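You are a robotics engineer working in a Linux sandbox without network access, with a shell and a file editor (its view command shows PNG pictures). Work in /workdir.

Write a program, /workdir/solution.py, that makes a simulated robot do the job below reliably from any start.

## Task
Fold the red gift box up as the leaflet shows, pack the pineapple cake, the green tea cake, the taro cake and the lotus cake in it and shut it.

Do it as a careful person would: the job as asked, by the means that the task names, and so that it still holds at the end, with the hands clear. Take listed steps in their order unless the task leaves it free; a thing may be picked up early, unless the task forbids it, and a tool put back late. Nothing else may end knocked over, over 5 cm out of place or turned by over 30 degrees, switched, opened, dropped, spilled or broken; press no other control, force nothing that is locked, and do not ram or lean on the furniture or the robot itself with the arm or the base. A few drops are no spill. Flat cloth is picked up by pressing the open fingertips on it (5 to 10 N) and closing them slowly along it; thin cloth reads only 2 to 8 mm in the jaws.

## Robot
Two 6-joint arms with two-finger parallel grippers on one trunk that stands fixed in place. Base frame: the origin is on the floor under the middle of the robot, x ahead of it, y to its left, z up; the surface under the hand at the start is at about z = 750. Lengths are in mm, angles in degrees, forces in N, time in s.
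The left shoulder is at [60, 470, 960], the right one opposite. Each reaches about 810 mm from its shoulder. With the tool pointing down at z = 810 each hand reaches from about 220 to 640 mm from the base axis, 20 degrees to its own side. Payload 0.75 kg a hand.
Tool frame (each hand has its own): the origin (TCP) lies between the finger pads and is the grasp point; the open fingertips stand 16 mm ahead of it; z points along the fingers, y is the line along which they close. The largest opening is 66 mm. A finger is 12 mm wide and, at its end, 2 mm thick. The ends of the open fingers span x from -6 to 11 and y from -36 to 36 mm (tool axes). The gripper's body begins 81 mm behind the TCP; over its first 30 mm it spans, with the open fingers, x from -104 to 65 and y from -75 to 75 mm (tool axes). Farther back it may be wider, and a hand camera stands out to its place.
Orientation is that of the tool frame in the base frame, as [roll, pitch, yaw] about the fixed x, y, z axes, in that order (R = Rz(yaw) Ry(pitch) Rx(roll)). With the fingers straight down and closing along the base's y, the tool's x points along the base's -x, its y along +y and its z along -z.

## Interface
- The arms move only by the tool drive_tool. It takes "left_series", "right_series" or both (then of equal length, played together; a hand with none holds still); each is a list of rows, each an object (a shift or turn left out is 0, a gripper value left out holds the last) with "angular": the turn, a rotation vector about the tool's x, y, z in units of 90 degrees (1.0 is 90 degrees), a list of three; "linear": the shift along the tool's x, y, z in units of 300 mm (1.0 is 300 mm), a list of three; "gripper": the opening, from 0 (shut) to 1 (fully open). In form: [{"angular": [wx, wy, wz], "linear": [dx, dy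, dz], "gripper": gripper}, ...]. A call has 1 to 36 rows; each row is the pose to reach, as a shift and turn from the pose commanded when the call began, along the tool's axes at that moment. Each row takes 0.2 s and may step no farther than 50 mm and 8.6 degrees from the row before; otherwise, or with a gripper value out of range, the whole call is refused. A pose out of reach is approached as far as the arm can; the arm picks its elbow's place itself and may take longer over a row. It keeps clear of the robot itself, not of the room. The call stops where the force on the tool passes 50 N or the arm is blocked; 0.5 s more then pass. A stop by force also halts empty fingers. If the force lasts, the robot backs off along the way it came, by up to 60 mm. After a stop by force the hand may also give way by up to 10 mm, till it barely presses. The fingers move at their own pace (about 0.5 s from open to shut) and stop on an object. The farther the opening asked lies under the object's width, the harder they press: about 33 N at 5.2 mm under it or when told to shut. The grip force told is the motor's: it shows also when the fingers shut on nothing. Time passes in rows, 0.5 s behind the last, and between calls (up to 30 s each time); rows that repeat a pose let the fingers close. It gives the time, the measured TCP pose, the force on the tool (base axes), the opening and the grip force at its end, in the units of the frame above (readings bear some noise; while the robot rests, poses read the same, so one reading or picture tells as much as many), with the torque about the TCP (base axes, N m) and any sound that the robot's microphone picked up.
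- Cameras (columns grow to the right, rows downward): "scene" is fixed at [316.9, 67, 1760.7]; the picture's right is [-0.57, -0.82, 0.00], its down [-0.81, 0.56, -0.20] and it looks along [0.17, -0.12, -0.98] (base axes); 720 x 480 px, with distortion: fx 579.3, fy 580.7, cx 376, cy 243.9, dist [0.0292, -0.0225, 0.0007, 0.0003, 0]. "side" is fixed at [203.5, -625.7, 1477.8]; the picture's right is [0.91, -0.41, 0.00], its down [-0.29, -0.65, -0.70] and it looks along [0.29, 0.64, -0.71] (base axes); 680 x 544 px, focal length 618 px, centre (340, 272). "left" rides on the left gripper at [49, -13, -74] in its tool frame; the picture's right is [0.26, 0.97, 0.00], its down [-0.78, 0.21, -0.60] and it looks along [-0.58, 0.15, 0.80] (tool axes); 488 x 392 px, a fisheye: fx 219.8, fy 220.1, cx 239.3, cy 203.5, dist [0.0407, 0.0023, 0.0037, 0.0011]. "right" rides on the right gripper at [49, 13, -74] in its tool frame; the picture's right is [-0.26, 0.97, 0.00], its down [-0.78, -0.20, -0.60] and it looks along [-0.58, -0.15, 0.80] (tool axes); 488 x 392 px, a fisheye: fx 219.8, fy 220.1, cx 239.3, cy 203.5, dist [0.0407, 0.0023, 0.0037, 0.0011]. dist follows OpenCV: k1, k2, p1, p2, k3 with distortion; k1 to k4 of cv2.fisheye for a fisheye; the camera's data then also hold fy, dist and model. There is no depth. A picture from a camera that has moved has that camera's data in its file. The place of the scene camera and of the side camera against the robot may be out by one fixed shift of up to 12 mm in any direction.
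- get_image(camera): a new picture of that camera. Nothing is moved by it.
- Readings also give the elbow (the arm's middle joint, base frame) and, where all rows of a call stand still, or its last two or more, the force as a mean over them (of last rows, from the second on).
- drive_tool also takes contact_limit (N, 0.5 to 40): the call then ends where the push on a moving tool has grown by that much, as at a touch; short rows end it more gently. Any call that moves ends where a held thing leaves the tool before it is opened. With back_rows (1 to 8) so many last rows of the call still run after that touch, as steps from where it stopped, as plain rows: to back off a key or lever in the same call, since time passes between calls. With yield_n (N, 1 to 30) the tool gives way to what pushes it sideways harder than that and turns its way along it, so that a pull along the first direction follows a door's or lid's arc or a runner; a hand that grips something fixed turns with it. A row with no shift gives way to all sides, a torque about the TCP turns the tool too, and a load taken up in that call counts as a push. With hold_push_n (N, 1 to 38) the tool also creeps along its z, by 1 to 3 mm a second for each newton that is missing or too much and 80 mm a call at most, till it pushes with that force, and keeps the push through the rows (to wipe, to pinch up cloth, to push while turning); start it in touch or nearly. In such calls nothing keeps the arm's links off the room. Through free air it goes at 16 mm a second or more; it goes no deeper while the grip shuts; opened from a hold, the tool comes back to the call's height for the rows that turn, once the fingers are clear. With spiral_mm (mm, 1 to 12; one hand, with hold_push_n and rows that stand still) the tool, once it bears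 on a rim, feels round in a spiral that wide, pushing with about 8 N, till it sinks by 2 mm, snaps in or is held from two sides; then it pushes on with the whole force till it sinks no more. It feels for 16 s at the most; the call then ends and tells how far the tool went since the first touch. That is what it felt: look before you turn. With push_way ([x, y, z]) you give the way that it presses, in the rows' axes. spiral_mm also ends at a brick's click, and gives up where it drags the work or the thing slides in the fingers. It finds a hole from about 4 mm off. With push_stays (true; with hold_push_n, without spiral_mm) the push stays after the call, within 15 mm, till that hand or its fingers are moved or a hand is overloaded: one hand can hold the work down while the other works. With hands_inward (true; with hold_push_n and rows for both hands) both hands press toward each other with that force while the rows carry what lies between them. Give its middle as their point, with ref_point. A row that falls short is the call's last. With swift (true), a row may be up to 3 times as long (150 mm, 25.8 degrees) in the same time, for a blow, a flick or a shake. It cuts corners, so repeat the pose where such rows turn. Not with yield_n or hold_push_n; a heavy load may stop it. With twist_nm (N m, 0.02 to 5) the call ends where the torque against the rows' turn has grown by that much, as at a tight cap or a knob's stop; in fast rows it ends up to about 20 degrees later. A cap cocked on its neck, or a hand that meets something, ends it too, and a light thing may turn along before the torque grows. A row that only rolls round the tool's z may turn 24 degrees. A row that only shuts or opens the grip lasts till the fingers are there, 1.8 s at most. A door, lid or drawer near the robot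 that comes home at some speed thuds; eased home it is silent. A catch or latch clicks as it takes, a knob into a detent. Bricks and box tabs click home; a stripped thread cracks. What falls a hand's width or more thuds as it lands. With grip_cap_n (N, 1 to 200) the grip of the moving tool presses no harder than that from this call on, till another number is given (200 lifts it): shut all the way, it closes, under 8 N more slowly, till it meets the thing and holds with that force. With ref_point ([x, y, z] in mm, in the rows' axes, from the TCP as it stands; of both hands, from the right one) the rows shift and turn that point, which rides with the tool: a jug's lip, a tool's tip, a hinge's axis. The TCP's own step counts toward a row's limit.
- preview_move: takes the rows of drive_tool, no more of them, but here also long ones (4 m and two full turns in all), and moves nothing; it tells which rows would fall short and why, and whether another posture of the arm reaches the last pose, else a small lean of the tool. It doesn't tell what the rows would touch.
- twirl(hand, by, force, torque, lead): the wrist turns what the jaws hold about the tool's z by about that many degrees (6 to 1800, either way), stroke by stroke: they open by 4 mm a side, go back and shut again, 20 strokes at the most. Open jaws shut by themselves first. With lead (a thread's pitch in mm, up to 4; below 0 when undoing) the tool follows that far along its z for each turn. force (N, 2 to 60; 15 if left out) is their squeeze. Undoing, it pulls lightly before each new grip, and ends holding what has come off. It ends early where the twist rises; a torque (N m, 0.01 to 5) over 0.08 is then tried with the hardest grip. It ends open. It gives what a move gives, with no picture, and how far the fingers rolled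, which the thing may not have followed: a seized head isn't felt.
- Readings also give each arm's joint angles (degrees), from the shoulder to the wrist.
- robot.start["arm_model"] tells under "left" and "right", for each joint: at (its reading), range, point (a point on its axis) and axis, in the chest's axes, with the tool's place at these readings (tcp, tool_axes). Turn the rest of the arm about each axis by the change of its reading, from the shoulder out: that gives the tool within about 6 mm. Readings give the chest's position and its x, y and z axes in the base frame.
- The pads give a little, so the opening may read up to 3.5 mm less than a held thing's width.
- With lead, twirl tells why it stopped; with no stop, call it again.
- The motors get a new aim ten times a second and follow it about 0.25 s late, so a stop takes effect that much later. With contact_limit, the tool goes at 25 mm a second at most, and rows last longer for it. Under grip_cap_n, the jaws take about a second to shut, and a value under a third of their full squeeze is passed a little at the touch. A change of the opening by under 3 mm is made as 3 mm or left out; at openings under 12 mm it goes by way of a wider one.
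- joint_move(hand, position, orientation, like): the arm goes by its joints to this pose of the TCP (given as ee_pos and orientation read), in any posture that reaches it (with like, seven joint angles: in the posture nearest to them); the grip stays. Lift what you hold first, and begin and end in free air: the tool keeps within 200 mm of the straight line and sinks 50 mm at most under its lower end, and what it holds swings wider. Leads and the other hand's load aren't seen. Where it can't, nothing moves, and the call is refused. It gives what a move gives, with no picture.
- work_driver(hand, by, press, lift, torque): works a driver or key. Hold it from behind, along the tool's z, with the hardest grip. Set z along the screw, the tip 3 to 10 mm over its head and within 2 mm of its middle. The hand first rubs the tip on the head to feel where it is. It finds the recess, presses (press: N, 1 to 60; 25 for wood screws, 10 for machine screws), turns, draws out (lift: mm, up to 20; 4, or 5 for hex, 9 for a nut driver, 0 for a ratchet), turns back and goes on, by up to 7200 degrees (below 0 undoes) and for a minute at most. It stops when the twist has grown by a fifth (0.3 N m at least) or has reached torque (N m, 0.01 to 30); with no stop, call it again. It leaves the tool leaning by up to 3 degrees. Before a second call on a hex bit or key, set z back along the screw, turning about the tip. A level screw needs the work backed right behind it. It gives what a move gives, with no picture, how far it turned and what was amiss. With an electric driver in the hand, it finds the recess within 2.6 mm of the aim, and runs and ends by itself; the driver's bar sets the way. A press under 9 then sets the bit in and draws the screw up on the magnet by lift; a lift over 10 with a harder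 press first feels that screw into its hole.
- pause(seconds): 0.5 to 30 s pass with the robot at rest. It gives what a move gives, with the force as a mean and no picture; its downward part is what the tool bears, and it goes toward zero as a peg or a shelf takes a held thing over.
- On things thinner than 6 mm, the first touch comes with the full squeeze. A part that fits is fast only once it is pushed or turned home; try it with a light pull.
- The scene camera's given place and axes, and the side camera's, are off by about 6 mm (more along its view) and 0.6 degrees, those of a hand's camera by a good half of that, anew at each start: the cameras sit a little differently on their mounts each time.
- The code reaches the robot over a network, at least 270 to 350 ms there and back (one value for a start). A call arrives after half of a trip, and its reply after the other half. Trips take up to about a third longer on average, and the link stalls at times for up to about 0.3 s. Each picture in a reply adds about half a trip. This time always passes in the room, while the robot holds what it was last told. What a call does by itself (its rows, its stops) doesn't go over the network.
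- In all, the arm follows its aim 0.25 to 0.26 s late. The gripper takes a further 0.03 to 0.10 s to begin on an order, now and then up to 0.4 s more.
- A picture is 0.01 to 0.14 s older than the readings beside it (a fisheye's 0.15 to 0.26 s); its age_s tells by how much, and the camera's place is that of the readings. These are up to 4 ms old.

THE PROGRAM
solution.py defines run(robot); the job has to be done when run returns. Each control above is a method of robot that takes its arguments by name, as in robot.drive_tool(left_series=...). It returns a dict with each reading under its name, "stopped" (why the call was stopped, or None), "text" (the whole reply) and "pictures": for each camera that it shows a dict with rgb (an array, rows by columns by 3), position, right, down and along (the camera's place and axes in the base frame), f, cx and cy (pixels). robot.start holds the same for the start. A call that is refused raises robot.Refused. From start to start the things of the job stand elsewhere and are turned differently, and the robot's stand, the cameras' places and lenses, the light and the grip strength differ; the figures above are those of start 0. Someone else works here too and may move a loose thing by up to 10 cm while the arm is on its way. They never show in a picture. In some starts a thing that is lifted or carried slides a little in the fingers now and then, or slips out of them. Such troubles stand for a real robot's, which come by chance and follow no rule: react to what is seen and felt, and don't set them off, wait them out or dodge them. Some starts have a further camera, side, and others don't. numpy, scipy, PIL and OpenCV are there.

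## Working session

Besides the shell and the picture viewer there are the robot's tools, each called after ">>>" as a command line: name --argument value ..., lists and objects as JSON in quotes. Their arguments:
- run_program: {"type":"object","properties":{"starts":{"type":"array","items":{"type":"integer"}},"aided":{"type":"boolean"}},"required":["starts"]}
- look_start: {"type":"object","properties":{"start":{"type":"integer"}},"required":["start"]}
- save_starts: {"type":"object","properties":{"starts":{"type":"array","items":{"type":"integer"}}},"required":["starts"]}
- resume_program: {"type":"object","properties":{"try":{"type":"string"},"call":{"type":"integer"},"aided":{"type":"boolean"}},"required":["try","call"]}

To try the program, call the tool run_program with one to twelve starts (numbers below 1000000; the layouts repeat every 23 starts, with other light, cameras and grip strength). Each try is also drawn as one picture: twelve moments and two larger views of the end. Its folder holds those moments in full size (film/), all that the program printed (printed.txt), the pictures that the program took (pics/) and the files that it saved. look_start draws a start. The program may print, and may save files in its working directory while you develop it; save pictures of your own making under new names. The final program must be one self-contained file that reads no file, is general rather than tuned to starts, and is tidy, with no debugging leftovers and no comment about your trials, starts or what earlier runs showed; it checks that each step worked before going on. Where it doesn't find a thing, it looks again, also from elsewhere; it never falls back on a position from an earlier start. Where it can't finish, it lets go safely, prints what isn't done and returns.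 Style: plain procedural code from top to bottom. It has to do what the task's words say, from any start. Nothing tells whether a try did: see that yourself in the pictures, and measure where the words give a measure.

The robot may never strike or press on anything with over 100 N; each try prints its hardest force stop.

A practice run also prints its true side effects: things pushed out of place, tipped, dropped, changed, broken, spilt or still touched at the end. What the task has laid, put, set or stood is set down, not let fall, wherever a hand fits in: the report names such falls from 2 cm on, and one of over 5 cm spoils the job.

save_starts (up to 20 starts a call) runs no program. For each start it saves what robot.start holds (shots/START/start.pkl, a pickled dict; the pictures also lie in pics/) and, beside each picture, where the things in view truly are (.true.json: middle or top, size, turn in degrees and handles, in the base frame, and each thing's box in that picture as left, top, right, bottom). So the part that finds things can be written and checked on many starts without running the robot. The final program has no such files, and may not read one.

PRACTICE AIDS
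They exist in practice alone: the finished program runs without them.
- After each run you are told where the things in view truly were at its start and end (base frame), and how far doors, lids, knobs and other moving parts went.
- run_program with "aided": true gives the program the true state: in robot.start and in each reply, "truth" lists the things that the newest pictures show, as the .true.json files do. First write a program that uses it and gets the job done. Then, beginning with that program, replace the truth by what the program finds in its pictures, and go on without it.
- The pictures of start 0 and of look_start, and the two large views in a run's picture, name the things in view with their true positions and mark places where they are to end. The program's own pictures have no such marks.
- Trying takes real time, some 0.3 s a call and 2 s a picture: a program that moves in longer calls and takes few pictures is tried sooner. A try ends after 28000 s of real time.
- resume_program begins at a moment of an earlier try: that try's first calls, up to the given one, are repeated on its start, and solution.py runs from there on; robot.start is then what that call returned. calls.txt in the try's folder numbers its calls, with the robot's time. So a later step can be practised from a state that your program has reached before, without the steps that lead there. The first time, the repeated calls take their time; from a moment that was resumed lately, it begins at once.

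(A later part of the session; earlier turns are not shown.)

```bash
cd /workdir/dev; cat c.py v.py t.py
```

```text
# ---------------------------------------------------------------- seeing

def snap(name):
    """A new picture, with the camera's corrected pose."""
    pic = dict(STATE["robot"].get_image(camera=name)["pictures"][name], name=name)
    pic["pose"] = tip_pose(name) @ ARM[name]["mount"] if name in HANDS else STATE["fixed"][name]
    return pic


def level(x, y, z, yaw):
    return shift(x, y, z) @ turn(2, yaw)


def from_above(pic, image, z, cell):
    """The image laid out on the level plane z: rows along x from 0, columns along y from -750."""
    X, Y = np.meshgrid(np.arange(0, 900, cell), np.arange(-750, 750, cell), indexing="ij")
    at = project(pic, apply(inv(pic["pose"]), np.stack([X, Y, np.full(X.shape, z)], -1))).astype(np.float32)
    return cv2.remap(image, at[..., 0], at[..., 1], cv2.INTER_LINEAR)


def search_blank(pic, z):
    """Rough pose of the flat blank in a picture, and the share of it that is seen red."""
    red, even = redness(pic)
    votes = np.where(red > 0.22, 1.0, np.where(even[..., 1] > 0.6, -1.0, 0.0)).astype(np.float32)
    plan = from_above(pic, votes, z + CARD, 4.0)
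    best = (-np.inf, None)
    for yaw in np.radians(np.arange(0, 360, 3)):
        shape = np.zeros((151, 151), np.float32)
        for panel in PANELS.values():
            corners = np.array(panel[4]) @ turn(2, yaw)[:2, :2].T / 4 + 75
            cv2.fillPoly(shape, [np.round(corners[:, ::-1] * 8).astype(np.int32)], 1, shift=3)
        score = cv2.filter2D(plan, -1, 2 * shape - cv2.dilate(shape, np.ones((7, 7))), borderType=cv2.BORDER_CONSTANT)
        i, j = np.unravel_index(np.argmax(score), score.shape)
        if score[i, j] / shape.sum() > best[0]:
            best = (score[i, j] / shape.sum(), level(4.0 * i, 4.0 * j - 750, z, yaw))
    return best


def fit_view(pic, view, reaches):
    """Pose of the flat blank in the camera's axes, and how firmly the picture fixes it; None if it doesn't fit."""
    for reach in reaches:
        _, P, pixels, normals, _ = silhouette(pic, view, {})
        gap = find_edges(pic, pixels, normals, reach) if len(P) else np.zeros(0)
        seen = np.isfinite(gap)
        if seen.sum() < 50:
            return None
        P, normals, goal = P[seen], normals[seen], (pixels + normals * gap[:, None])[seen]
        for _ in range(4):
            misses = [np.sum((project(pic, apply(view @ twist(v), P)) - goal) * normals, 1)
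                      for v in np.vstack([np.zeros(6), 1e-4 * np.eye(6)])]
            J = (np.array(misses[1:]) - misses[0]).T / 1e-4
            weight = 1 / (1 + (5 * misses[0] / reach) ** 2)
            firmness = J.T @ (J * weight[:, None]) + np.diag([0.01] * 3 + [100] * 3)
            view = view @ twist(-np.linalg.solve(firmness, J.T @ (weight * misses[0])))
    return (view, firmness) if np.median(np.abs(misses[0])) < 0.45 else None


def calibrate():
    """Fit joint offsets, camera mounts and the blank's places to all pictures of the flat blank."""
    views, places = STATE["views"], STATE["places"]
    rigid = np.r_[1, 1, 1, np.radians([1, 1, 1])]
    spreads = {"table": np.array([30.0])}
    for hand in HANDS:
        spreads[hand, "offsets"] = np.radians([1.5, 0.7, 1, 3, 3, 2])
        spreads[hand, "mount"] = rigid * [3, 3, 3, 0.5, 0.5, 0.3]
        spreads[hand, "base"] = rigid * [1.5, 1.5, 1.5, 0.25, 0.25, 0.1]
    spreads.update({name: rigid * [8, 8, 12, 0.7, 0.7, 0.7] for name in STATE["fixed"]})
    spreads.update({i: np.array([30, 30, 0.1]) for i in range(len(places))})
    cuts = np.cumsum([len(v) for v in spreads.values()])

    def unpack(x):
        return {key: part * spreads[key] for key, part in zip(spreads, np.split(x, cuts[:-1]))}

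    def place(p, i):
        return places[i] @ level(p[i][0], p[i][1], p["table"][0], p[i][2])

    def camera(p, pic):
        name = pic["name"]
        if name not in HANDS:
            return camera_pose(pic) @ twist(p[name])
        return (base(p, name) @ links(name, pic["q"] + p[name, "offsets"])[6] @ TIP @ twist(p[name, "mount"])
                @ ARM[name]["given_mount"])

    def base(p, hand):
        return shift(60, 470 * SIDE[hand], 900) @ twist(p[hand, "base"]) @ shift(-60, -470 * SIDE[hand], -900)

    def misfit(x, fits):
        p = unpack(x)
        return np.concatenate([x] + [root @ untwist(inv(view) @ inv(camera(p, pic)) @ place(p, pic["place"]))
                                     for pic, view, root in fits])

    x = np.zeros(cuts[-1])
    for wide in (True, False):
        fits, p = [], unpack(x)
        for pic in views:
            reaches = (36, 30, 24, 18, 12, 8, 5, 3) if wide and pic["name"] in HANDS else (10, 6, 3, 3)
            fit = fit_view(pic, inv(camera(p, pic)) @ place(p, pic["place"]), reaches)
            if fit:
                doubt = 0.3 * np.linalg.inv(fit[1]) + np.diag((rigid * [0.4, 0.4, 0.4, 0.08, 0.08, 0.08]) ** 2)
                fits.append((pic, fit[0], np.linalg.cholesky(np.linalg.inv(doubt)).T))
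        result = least_squares(misfit, x, args=(fits,), loss="soft_l1", f_scale=2.5, max_nfev=12)
        x = result.x
    p = unpack(x)
    for hand in HANDS:
        arm = ARM[hand]
        arm.update(base=base(p, hand), offsets=p[hand, "offsets"], mount=twist(p[hand, "mount"]) @ arm["given_mount"])
        arm["aim"] = tip_pose(hand, arm["wanted"])
    for pic in views:
        if pic["name"] not in HANDS:
            STATE["fixed"][pic["name"]] = camera(p, pic)
    places[:] = [place(p, i) for i in range(len(places))]
    STATE["box"] = places[-1]
    good = np.abs(result.fun[len(x):].reshape(-1, 6)).max(1) < 5
    return {name: sum(ok for ok, fit in zip(good, fits) if fit[0]["name"] == name) for name in HANDS + tuple(STATE["fixed"])}


LOOKS = [[-8, 45, 48, -14, 86, -72], [12, 27, 88, -41, 64, -56], [4, 13, 105, -52, 53, -17], [-5, 20, 90, -6, 72, -27],
         [0, 14, 113, 24, 30, 10], [0, 33, 72, 23, 81, 37], [-2, 40, 54, 27, 59, 112], [-14, 28, 93, 60, 35, 104]]


def survey(looks):
    """Take pictures of the flat blank with every camera, and calibrate on them."""
    STATE.setdefault("places", []).append(STATE["box"])
    place = len(STATE["places"]) - 1
    STATE["views"] += [dict(snap(name), place=place) for name in STATE["fixed"]]
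    middle = apply(STATE["box"], [0, 35, 0])
    for hand in HANDS:
        waist = np.arctan2(470 - SIDE[hand] * middle[1], middle[0] - 60)
        for look in looks:
            rows = swing(hand, np.radians(look) + [waist, 0, 0, 0, 0, 0], 66)
            send({hand: rows + rows[-1:] * 2})
            STATE["views"].append(dict(snap(hand), place=place, q=ARM[hand]["q"]))
        send({hand: swing(hand, HOME)})
    return calibrate()


def votes(pic):
    """+1 where the picture shows red card, -1 where it shows the table, 0 elsewhere; at half size."""
    if "votes" not in pic:
        red, even = redness(pic)
        pic["votes"] = np.where(red > 0.22, 1, np.where(even[..., 1] > 0.5, -1, 0)).astype(np.float32)[::2, ::2]
    return pic["votes"]


OUTLINES = {name: np.vstack([np.linspace(a, b, 1 + int(np.linalg.norm(np.subtract(b, a)) / 30), endpoint=False)
                             for a, b in zip(panel[4], panel[4][1:] + panel[4][:1])]) for name, panel in PANELS.items()}


def overlap(pics, box, folds):
    """How well the model covers the red in the pictures, and no table."""
    frames = panel_frames(folds)
    points = np.vstack([apply(box @ frames[name], np.c_[P, np.full(len(P), CARD / 2)]) for name, P in OUTLINES.items()])
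    cuts = np.cumsum([len(P) for P in OUTLINES.values()])[:-1]
    score = 0.0
    for pic in pics:
        mask = np.zeros(votes(pic).shape, np.uint8)
        for part in np.split(np.round(project(pic, apply(inv(pic["pose"]), points)) * 4).astype(np.int32), cuts):
            cv2.fillPoly(mask, [part], 1, shift=3)
        score += votes(pic)[mask > 0].sum() / max((votes(pic) > 0).sum(), 1000)
    return score / len(pics)


def fit_edges(pics, box, folds, names, reaches=(8, 5, 3)):
    """Refine the box's place and the named folds on the card's outline; also gives how firmly each is fixed."""
    folds = dict(folds)
    spread = np.r_[10, 10, 0.1, [0.5 if name[:3] == "top" else 8.0 for name in names]]
    for reach in reaches:
        marks = []
        for pic in pics:
            panel, P, pixels, normals, _ = silhouette(pic, inv(pic["pose"]) @ box, folds)
            gap = find_edges(pic, pixels, normals, reach) if len(P) else np.zeros(0)
            seen = np.isfinite(gap)
            index = [list(PANELS).index(name) for name in panel[seen]]
            marks.append((pic, index, np.c_[P[seen], np.ones(seen.sum())], normals[seen], (pixels + normals * gap[:, None])[seen]))

        def misses(x):
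            x = x * spread
            frames = np.array(list(panel_frames({**folds, **{n: folds.get(n, 0) + d for n, d in zip(names, x[3:])}}).values()))
            return np.concatenate([np.sum((project(pic, np.einsum("nij,nj->ni", (inv(pic["pose"]) @ box @ level(x[0], x[1], 0, x[2]) @ frames)[index], P))
                                           - goal) * normals, 1) for pic, index, P, normals, goal in marks])

        x = np.zeros(len(spread))
        first = misses(x)
        J = np.array([misses(step) - first for step in 1e-3 * np.eye(len(x))]).T / 1e-3
        for _ in range(6):
            weight = 1 / (1 + (4 * (first + J @ x) / reach) ** 2)
            firmness = 0.25 * J.T @ (J * weight[:, None]) + np.eye(len(x))
            x = -np.linalg.solve(firmness, 0.25 * J.T @ (weight * first))
        x = x * spread
        box = box @ level(x[0], x[1], 0, x[2])
        folds.update({n: folds.get(n, 0) + d for n, d in zip(names, x[3:])})
    return box, folds, np.sqrt(np.diag(np.linalg.inv(firmness))) * spread


RANGES = {"front": (0, 108), "back": (0, 108), "lid": (-84, 96), "tuck": (-48, 108), "outer": (0, 96), "top": (0, 96),
          "inner": (0, 96), "fear": (-60, 108), "bear": (-60, 108), "wing": (-24, 108)}


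def fit_box(pics, groups):
    """Bring the model into line with the pictures; each group names folds that are searched for together."""
    box, folds = STATE["box"], dict(STATE["folds"])
    for step in (12, 6, 3):
        for names in map(str.split, groups):
            ranges = [np.arange(*RANGES[name.strip("+-")] + (6.0 * len(names),)) if step > 3 else folds[name] + np.arange(-6, 7, 3)
                      for name in names]
            old = [folds.get(name, 0) for name in names]
            best = max(itertools.product(*ranges),
                       key=lambda new: overlap(pics, box, {**folds, **dict(zip(names, new))}) - 2e-5 * np.abs(np.subtract(new, old)).sum())
            folds.update(zip(names, best))
        for _ in range(12):
            tries = [box] + [box @ level(x, y, 0, w / 150) for x, y, w in step * np.vstack([np.eye(3), -np.eye(3)])]
            best = np.argmax([overlap(pics, T, folds) for T in tries])
            if best == 0:
                break
            box = tries[best]
    STATE["box"], STATE["folds"], STATE["doubt"] = fit_edges(pics, box, folds, list(folds))
    return overlap(pics, STATE["box"], STATE["folds"])


# ---------------------------------------------------------------- placing the hands

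UP, AHEAD = np.array([0, 0, 1.0]), np.array([1.0, 0, 0])


def axes(z, x):
    z = unit(z)
    y = unit(np.cross(z, x))
    return np.c_[np.cross(y, z), y, z]


def tool(p, z, x):
    return STATE["box"] @ pose(axes(z, x), p)


HAND_CORNERS = np.array([(x, s * y, z) for s in (1, -1) for x, y, z in
                         ((-30, 75, -97), (22, 75, -97), (-107, 22, -108), (-107, 22, -152), (63, 26, -85), (0, 36, 0))])


def reachable(hand, T):
    """Whether the arm gets there, with the hand clear of the robot's own platform."""
    corners = apply(T, HAND_CORNERS)
    if np.any((corners[:, 0] < 224) & (corners[:, 2] < 860)):
        return False
    try:
        return joints_for(hand, T) is not None
    except Trouble:
        return False


def leaning(hand, p, least=20):
    """A fingertip pose at p with the hand leaning to its own side, as upright as the reach allows."""
    for tilt in range(least, 46, 5):
        for ahead in (0, 0.2, 0.4):
            T = pose(axes([ahead, -SIDE[hand] * np.tan(np.radians(tilt)), -1], -AHEAD), p)
            if reachable(hand, shift(8, -8 * SIDE[hand], -5) @ T) and reachable(hand, shift(0, 0, 40) @ T):
                return T
    return None


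def watching(hand):
    """A posture beside the box from which the hand's camera sees all of it."""
    middle = STATE["box"][:3, 3]
    eye = np.array([middle[0] - 30, middle[1] + 230 * SIDE[hand], middle[2] + 270])
    view = axes(middle + [0, 0, 30] - eye, -SIDE[hand] * AHEAD)
    return joints_for(hand, pose(view, eye) @ turn(0, np.radians(-12)) @ inv(ARM[hand]["mount"]))


def look(*groups):
    """Step back, take a picture with every camera, and bring the model of the box up to date."""
    rows = {hand: swing(hand, watching(hand), 66) for hand in HANDS}
    send({hand: rows[hand] + rows[hand][-1:] for hand in HANDS})
    for hand in HANDS:
        if ARM[hand]["guessed"]:
            jump(hand, watching(hand))
    STATE["pics"] = [snap(name) for name in HANDS + tuple(STATE["fixed"])]
    return fit_box(STATE["pics"], groups)


def find_table(pics):
    """Map how far each place lies inside the table's edge."""
    z = STATE["box"][2, 3]
    pale = sum(from_above(pic, np.float32(redness(pic)[1].min(2) > 0.6), z, 5.0) for pic in pics)
    plan = cv2.morphologyEx(np.uint8(pale > 1.5), cv2.MORPH_OPEN, np.ones((7, 7)))
    hull = cv2.fillConvexPoly(np.zeros_like(plan), cv2.convexHull(cv2.findNonZero(plan)), 1)
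    STATE["table"] = 5.0 * cv2.distanceTransform(hull, cv2.DIST_L2, 5)


def on_table(p, margin):
    return STATE["table"][int(np.clip(p[0] / 5, 0, 179)), int(np.clip(p[1] / 5 + 150, 0, 299))] >= margin


def slide_blank(goal):
    """Drag the flat blank to a pose with the fingertips of both hands, in strokes."""
    middle = shift(0, 42, 0)
    spots = [(u, v) for v, wide in ((-80, 110), (-30, 180), (30, 180), (80, 110), (130, 70), (175, 100), (235, 50))
             for u in np.linspace(-wide, wide, 1 + wide // 20)]
    for _ in range(7):
        start = STATE["box"] @ middle
        way = untwist(inv(start) @ goal @ middle)
        if np.linalg.norm(way[:2]) < 15 and abs(way[5]) < 0.1:
            return
        for share in (1, 0.7, 0.5, 0.35, 0.2):
            path = [start @ twist(way * share * t) @ inv(middle) for t in np.linspace(0, 1, 7)]
            tracks = [np.array([apply(T, [u, v, CARD + 1]) for T in path]) for u, v in spots]
            tracks = [P for P in tracks if all(295 < p[0] < max(goal[0, 3] + 160, start[0, 3] + 60) and on_table(p, 20) for p in P)]
            usable = [[P for P in tracks if all(leaning(hand, p) is not None for p in P[::3])] for hand in HANDS]
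            pairs = [(np.min(P[:, 1] - Q[:, 1]), P, Q) for P in usable[0] for Q in usable[1]]
            apart, *pair = max(pairs, key=lambda pair: pair[0], default=[0])
            if apart > 170:
                break
        else:
            raise Trouble("the blank can't be reached with both hands")
        poses = {hand: [leaning(hand, p) for p in P] for hand, P in zip(HANDS, pair)}
        send({hand: swing(hand, joints_for(hand, shift(0, 0, 40) @ poses[hand][0]), 0) for hand in HANDS})
        send({hand: route(hand, poses[hand][:1], 50) + route(hand, poses[hand][:1], force=-8 * UP) for hand in HANDS})
        send({hand: [(command_for(hand, blend(A, B, t), 2 * unit(B[:3, 3] - A[:3, 3]) - 8 * UP), 0)
                     for A, B in zip(poses[hand], poses[hand][1:]) for t in (0.33, 0.67, 1)] for hand in HANDS})
        send({hand: route(hand, [poses[hand][-1]]) + route(hand, [shift(0, 0, 40) @ poses[hand][-1]]) for hand in HANDS})
        STATE["box"] = path[-1]
        look()
    raise Trouble("the blank doesn't slide into place")
```

```bash
cd /workdir/dev; cat s.py l.py
```

```text
# ---------------------------------------------------------------- folding

def other(hand):
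    return HANDS[hand == "left"]


def go(hand, T, grip=None):
    """Swing the hand through the air to a pose."""
    send({hand: swing(hand, joints_for(hand, T), grip)})


def hold(hand, u, v, tilt=25):
    """Press the card onto the table with the shut fingertips."""
    T = leaning(hand, apply(STATE["box"], [u, v, CARD + 1.5]), tilt)
    if T is None:
        raise Trouble("the box is out of reach")
    go(hand, shift(0, 0, 80) @ T, 0)
    send({hand: route(hand, [shift(0, 0, 10) @ T]) + route(hand, [T], 25) + route(hand, [T], force=-18 * UP)})


def let_go(hand, height=80):
    send({hand: route(hand, [ARM[hand]["aim"]]) + route(hand, [shift(0, 0, height) @ ARM[hand]["aim"]])})


def crease(name, along=0.0):
    """Frame on the table under a crease of the flat blank, with x toward the flap's free edge."""
    _, axis, sense, at, _ = PANELS[name]
    return STATE["box"] @ (level(at, along, 0, np.pi * (sense > 0)) if axis else level(along, at, 0, sense * np.pi / 2))


def beside(frame, x, z, tilt, grip=0):
    """The hand, leaning away from a crease by tilt, with the inner edge of its lower fingertip at x, z."""
    T = frame @ shift(x, 0, z) @ turn(1, np.radians(tilt)) @ shift(-grip / 2, 0, 0)
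    return T @ pose(axes(-UP, [0, -np.sign(frame[0, 1]), 0]), np.zeros(3))


def pry(hand, frame, length, angle):
    """Lift a flap that lies flat: a fingertip presses on its cut edge and carries that round the crease."""
    out = frame[:3, 0]
    go(hand, beside(frame, length + 3, 60, 14, 66), 66)
    move(hand, beside(frame, length + 3, 8, 14, 66))
    settle(hand)
    rows = route(hand, [beside(frame, length + 3, -1.5, 14, 66)], 20, force=-3 * UP)
    rows += rows[-1:] + route(hand, [beside(frame, length, -1.5, 14, 66)], force=-11 * out - 3 * UP)
    rows += route(hand, [beside(frame, length - 2, 3, 14, 66)], 3.5, force=-11 * out - 2 * UP)
    for a in np.radians(angle) * np.array([0.1, 0.2, 0.33, 0.46, 0.6, 0.74, 0.88, 1, 1]):
        T = beside(frame, length * np.cos(a), length * np.sin(a), 14, 66)
        push = -10 * (np.cos(a) * out + np.sin(a) * UP) + 200 / length * (np.cos(a) * UP - np.sin(a) * out)
        rows.append((command_for(hand, T, push), 66))
    send({hand: rows})
    move(hand, beside(frame, (length + 15) * np.cos(a), (length + 15) * np.sin(a), 14, 66))


def push_over(hand, frame, length, angle, tilt=14):
    """Where the shut fingertips keep a flap at an angle: under its edge at first, then on its face."""
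    a, t = np.radians(angle), np.radians(tilt)
    under = np.clip((90 - tilt - angle) / 20, 0, 1)
    x, z = np.array([np.cos(a), np.sin(a)]) * (length - 9 * (1 - under)) + 3 * np.array([np.sin(a), -0.6 * np.cos(a)])
    return beside(frame, x - 9 * under * np.sin(t) + 3 * under, z + CARD / 2 - 9 * under * np.cos(t), tilt)


def pinching(name, point, way, **folds):
    """The fingertips on either face of a panel at a point of it, having come from its edge along way."""
    T = STATE["box"] @ panel_frames({**STATE["folds"], **folds})[name] @ shift(*point, CARD / 2)
    z = T[:3, :2] @ way
    x = np.cross(T[:3, 2], z)
    return pose(axes(z, -x * np.sign(x[0])), T[:3, 3])


def press_back_wall(hand, angle):
    """Work the back wall up and over to an angle, with the lid as its lever."""
    def at(back, slope):
        return pinching("lid", (0, 183), (0, -1), back=back, lid=slope - back)

    back = STATE["folds"]["back"]
    slope = back + STATE["folds"]["lid"]
    T = at(back, max(slope, 38))
    go(hand, shift(0, 0, 60) @ T @ shift(0, 0, -125), 66)
    move(hand, T @ shift(0, 0, -110), T)
    move(hand, grip=0)
    path = [(back, max(slope, 38))] + [step for step in ((45, 55), (70, 55), (120, 48), (170, 62)) if back < step[0]]
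    angles = np.linspace(back, angle, 2 + int((angle - back) / 8))
    rows = []
    for a in angles:
        push = np.interp(a, [0, 60, 140, 170], [2, 7, 8, 13]) * (np.cos(np.radians(a)) * UP - np.sin(np.radians(a)) * STATE["box"][:3, 1])
        rows.append((command_for(hand, at(a, np.interp(a, *zip(*path))), push), 0))
    send({hand: rows + rows[-1:]})
    move(hand, *[at(a, np.interp(a, [90, 170], [40, 62])) for a in np.linspace(angle, 90, 8)])
    move(hand, grip=66)
    move(hand, ARM[hand]["aim"] @ shift(0, 0, -110))


def press_front_wall(hand, angle):
    """Push the front wall, which is off the table already, up and over to an angle."""
    frame = crease("front", 28 * np.sign(STATE["box"][0, 0]))
    start = STATE["folds"]["front"] - 3
    T = push_over(hand, frame, 53, start, 30)
    go(hand, shift(*(20 * frame[:3, 0] + 60 * UP)) @ T, 0)
    move(hand, shift(*(15 * frame[:3, 0])) @ T)
    rows = []
    for a in np.linspace(start, angle, 2 + int((angle - start) / 8)):
        push = np.interp(a, [30, 140, 170], [2, 4, 9]) * (np.cos(np.radians(a)) * UP - np.sin(np.radians(a)) * frame[:3, 0])
        rows.append((command_for(hand, push_over(hand, frame, 53, a, 30), push), 0))
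    send({hand: rows + rows[-1:]})
    move(hand, *[push_over(hand, frame, 53, a, 30) for a in np.linspace(angle, 70, 8)])
    let_go(hand)


def turn_box(hand, goal):
    """Take the box by its front wall and slide it round on the table to a pose."""
    start = STATE["box"]
    angle = untwist(inv(start) @ goal)[5]
    path = [shift(*(t * (goal - start)[:3, 3])) @ start @ turn(2, t * angle) for t in np.linspace(0, 1, 13)]
    wall = panel_frames(STATE["folds"])["front"]
    choices = []
    for u in (0, -30, 30):
        for slant in (0, -0.25, 0.25, -0.5, 0.5):
            for flip in (1, -1):
                grasp = wall @ pose(axes([slant, 1, 0], [flip, 0, 0]), [u, -74, CARD / 2])
                if all(reachable(hand, T @ grasp @ shift(0, 0, z)) for T in path for z in (3, -50)):
                    roll = max(abs(joints_for(hand, T @ grasp)[5]) for T in path)
                    choices.append((abs(u) / 60 + abs(slant) + roll, grasp))
    if not choices:
        raise Trouble("the box can't be turned from here")
    grasp = min(choices, key=lambda choice: choice[0])[1]
    go(hand, start @ grasp @ shift(0, 0, -70), 30)
    move(hand, start @ grasp)
    move(hand, grip=0)
    move(hand, *[shift(0, 0, 1) @ T @ grasp for T in path], speed=80)
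    settle(hand, 2)
    move(hand, grip=30)
    move(hand, goal @ grasp @ shift(0, 0, -70))
    STATE["box"] = goal


def fold_ear(hand, name):
    """Sweep an ear of a standing wall inward with the fingertips, far enough that it stays square."""
    s, end = -PANELS[name][2], 1 if name[0] == "b" else -1
    toward = -STATE["box"][0, :3]

    def at(angle, radius=38):
        F = panel_frames({**STATE["folds"], name: angle})[name]
        p = apply(F, [s * (85 + radius), end * 69, -np.interp(angle, [0, 90], [8, 4])])
        lean = [-s * np.interp(angle, [30, 130], [0.8, 0.5]), end * np.interp(angle, [70, 150], [0, 0.35]), -1]
        return tool([p[0], p[1], 14], lean, toward), STATE["box"][:3, :3] @ F[:3, 2]

    start = STATE["folds"][name] - 10
    go(hand, at(start, 65)[0] @ shift(0, 0, -90), 0)
    move(hand, at(start, 65)[0], at(start)[0])
    rows = []
    for angle in np.linspace(start, 152, 24):
        T, push = at(angle)
        rows.append((command_for(hand, T, 2 * push), 0))
    send({hand: rows})
    move(hand, at(140)[0], at(120)[0], at(100)[0], shift(0, 0, 70) @ at(90)[0])
    STATE["folds"][name] = 88


def roll(hand, n, keys):
    """Lead the inner fingertip over the inner wall: fold angles, place on it, tilt, opening and forces."""
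    s = -PANELS["outer" + n][2]
    frame = crease("outer" + n)
    rows = []
    for A, B in zip(keys, keys[1:]):
        for outer, top, inner, radius, off, tilt, grip, push, drag in np.linspace(A, B, 7)[1:]:
            F = panel_frames({"outer" + n: outer, "top" + n: top, "inner" + n: inner})["inner" + n]
            x, _, z = apply(inv(frame) @ STATE["box"] @ F, [s * (148 + radius), 0, -off])
            rows.append((command_for(hand, beside(frame, x, z, tilt, -grip), (STATE["box"] @ F)[:3, :3] @ [s * drag, 0, push]), grip))
    send({hand: rows})


def roll_side(hand, n):
    """Push a side wall up, roll its inner wall over the ears, and squeeze the two together."""
    frame = crease("outer" + n)
    outer, top, inner = (STATE["folds"].get(name + n, 0) for name in ("outer", "top", "inner"))
    go(hand, beside(frame, 125, 80, 35), 0)
    move(hand, beside(frame, 125, 18, 35))
    roll(hand, n, [[outer, top, inner, 45, 6, 35, 0, 0, 0],
                   [outer, top, inner, 45, 6, 35, 0, 0, 0],
                   [40, 10, inner + 15, 40, 2, 28, 25, 2, 0],
                   [88, 12, inner + 25, 38, 2, 20, 60, 2, 0],
                   [88, 15, 80, 38, 2, 15, 54, 2, 0],
                   [90, 20, 110, 40, 1, 10, 42, 2, 0],
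                   [90, 40, 120, 40, 0, 5, 24, 2, 2],
                   [90, 55, 120, 40, 0, 0, 12, 0, 2]])
    move(hand, grip=0)


def latch_side(hand, n):
    """Draw the box near by its squeezed side wall, and tip that inward till its top comes down and the tabs click."""
    near = shift(0, 45 * SIDE[hand] - STATE["box"][1, 3], 0)
    STATE["box"] = near @ STATE["box"]
    T, corner = near @ tip_pose(hand), crease("outer" + n) @ shift(0, 0, 54)
    move(hand, T, speed=60)
    for a in np.radians(range(10, 41, 5)):
        tipped, clicked = corner @ turn(1, -a) @ shift(-22 * np.sin(a), 0, 0) @ inv(corner) @ T, bool(STATE["heard"])
        if reachable(hand, tipped):
            move(hand, tipped, speed=20, force=-14 * UP)
        if clicked:
            break
    move(hand, grip=40)
    move(hand, T)
    release(hand, 60)


def press_tops():
    """Press the tops of both side walls home."""
    poses = {hand: leaning(hand, apply(STATE["box"], [82 * SIDE[hand], 0, 57]), 15) for hand in HANDS}
    send({hand: swing(hand, joints_for(hand, shift(0, 0, 25) @ T), 0) for hand, T in poses.items()})
    for hand in HANDS:
        settle(hand)
    send({hand: route(hand, [T], 30) + route(hand, [T], force=-12 * UP) + 3 * route(hand, [T], force=-26 * UP)[-1:] for hand, T in poses.items()})
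    send({hand: route(hand, [T]) + route(hand, [shift(0, 0, 40) @ T]) for hand, T in poses.items()})


def bring(hand, goal):
    """Take the finished tray by the side wall next to the hand, and slide it to a pose."""
    grasp = pose(axes(-UP, [0, 1, 0]), [85 * SIDE[hand], 0, 32])
    go(hand, STATE["box"] @ grasp @ shift(0, 0, -60), 34)
    move(hand, STATE["box"] @ grasp)
    move(hand, grip=0)
    move(hand, shift(0, 0, 1) @ goal @ grasp, speed=70)
    settle(hand, 2)
    release(hand, 34)
    STATE["box"] = goal


def square_wall(hand, ear):
    """Draw the front or back wall upright by one of its ears, and hold it there."""
    wall, s = PANELS[ear][0], -PANELS[ear][2]
    end = PANELS[wall][2]
    upright = tool([s * 85, end * 22, 24], [0, 0, -1], -STATE["box"][0, :3])

    def at(angle):
        return STATE["box"] @ panel_frames({wall: angle - 90})[wall] @ inv(STATE["box"]) @ upright

    start = STATE["folds"][wall]
    go(hand, at(start) @ shift(0, 0, -60), 30)
    move(hand, at(start))
    settle(hand)
    move(hand, grip=0)
    move(hand, at(start / 2 + 45), at(90), speed=25, force=-3 * UP)


def release(hand, grip=30):
    move(hand, grip=grip)
    move(hand, ARM[hand]["aim"] @ shift(0, 0, -65), grip_cap_n=200)


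# ---------------------------------------------------------------- the lid

def lid_frame(panel, **folds):
    return STATE["box"] @ panel_frames({**STATE["folds"], **folds})[panel]


def astride(hand, frame, u, v, slant, off=0.0):
    """The fingertips on either side of a panel's plane, coming from the hand's own side."""
    s, a = SIDE[hand], np.radians(slant)
    return frame @ pose(axes([-s * np.cos(a), -np.sin(a), 0], [0, 1, 0]), [s * u, v, CARD / 2 + off])


def fold_flap(hand, name):
    """Lead a flap of the upright lid round its crease with one finger, while the other passes behind the lid."""
    def at(angle, radius=32):
        a = np.radians(angle)
        x, off = radius * np.cos(a) + 3.5 * np.sin(a), radius * np.sin(a) - 2 * np.cos(a)
        grip = 42 if angle < 100 else off + np.interp(angle, [120, 150], [8, 2])
        place = (25, 211.4 + x, 70) if name == "tuck" else (77 + x, 170, 25)
        return astride(hand, lid_frame("lid"), *place, off - grip / 2), grip

    start, end = min(STATE["folds"].get(name, 0), 70) - 28, 105 if name == "tuck" else 152
    go(hand, shift(0, 0, 40) @ at(start, 70)[0], 42)
    move(hand, at(start, 70)[0], at(start)[0])
    settle(hand, 2)
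    angles = np.r_[np.linspace(start, end, 22), end, end, np.linspace(end, 88, 8)]
    send({hand: [(command_for(hand, at(a)[0], 3 * lid_frame(name, **{name: a})[:3, 2]), at(a)[1]) for a in angles]})
    move(hand, ARM[hand]["aim"] @ shift(0, 0, -70))
    STATE["folds"][name] = 50 if name == "tuck" else 90


def work_flaps(hand, names):
    """One hand stands the lid upright and holds it, by its tuck flap or across its flat wing; the other folds."""
    holder, rest = other(hand), STATE["folds"]["lid"]
    panel, *place = ("lid", 55, 152, 25) if "tuck" in names else ("tuck", 42, 224, 45)
    arc = [astride(holder, lid_frame(panel, lid=a), *place) for a in np.linspace(rest, 0, 6)]
    away = shift(0, 95 * SIDE[holder], 10) @ arc[0]
    go(holder, away, 34)
    move(holder, arc[0])
    move(holder, grip=0)
    move(holder, *arc, speed=70, force=-10 * UP)
    STATE["folds"]["lid"] = 0
    for name in names:
        fold_flap(hand, name)
    move(holder, *arc[::-1], speed=70, force=-3 * UP)
    STATE["folds"]["lid"] = rest
    move(holder, grip=34)
    move(holder, away)


def work_lid():
    """With the tray held down, lead the tuck flap over and into the box with one fingertip; the other shuts the lid."""
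    def at(p, lean):
        R = turn(1, np.radians(lean))[:3, :3] @ axes([0, -0.3, -1], [0, -1, 0])
        return pose(R, p - 33 * R[:, 1] * np.sign(R[0, 1]) + 1.5 * UP)

    wall = leaning("right", apply(STATE["box"], [-85, 0, 57]), 30)
    go("right", shift(0, -10, 25) @ wall, 0)
    settle("right")
    move("right", wall, speed=30)
    move("right", force=-14 * UP)
    lid, tuck = STATE["folds"]["lid"], STATE["folds"]["tuck"]
    first = at(apply(lid_frame("tuck"), [20, 245, -14]), 0)
    go("left", shift(0, 0, 70) @ first, 66)
    move("left", first)
    settle("left")
    keys = np.array([(lid, tuck, 0, 0), (min(lid + 35, 54), max(tuck, 68), 0, 1), (57, 85, 4, 3), (60, 108, 10, 5), (60, 108, 10, 5), (68, 106, 10, 5)])
    rows = []
    for A, B in zip(keys, keys[1:]):
        for lid, tuck, lean, push in np.linspace(A, B, 4 + int(np.abs(B - A).max() / 4))[1:]:
            F = lid_frame("tuck", lid=lid, tuck=tuck)
            rows.append((command_for("left", at(apply(F, [20, 245, 0]), lean), push * F[:3, 2]), 66))
    send({"left": rows})
    for v, z, lean in ((-52, 62, 2), (-56, 56, -3)):
        if tip_pose("left")[2, 3] > ARM["left"]["aim"][2, 3] + 6:
            raise Trouble("the lid doesn't go down")
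        move("left", at(apply(STATE["box"], [20, v, z]), lean), speed=20, force=-8 * UP)
    let_go("left", 30)
    edge = leaning("left", apply(STATE["box"], [20, -40, 56]))
    go("left", shift(0, 0, 40) @ edge, 0)
    move("left", edge, speed=30, force=-12 * UP)
    let_go("left")
    let_go("right")
```

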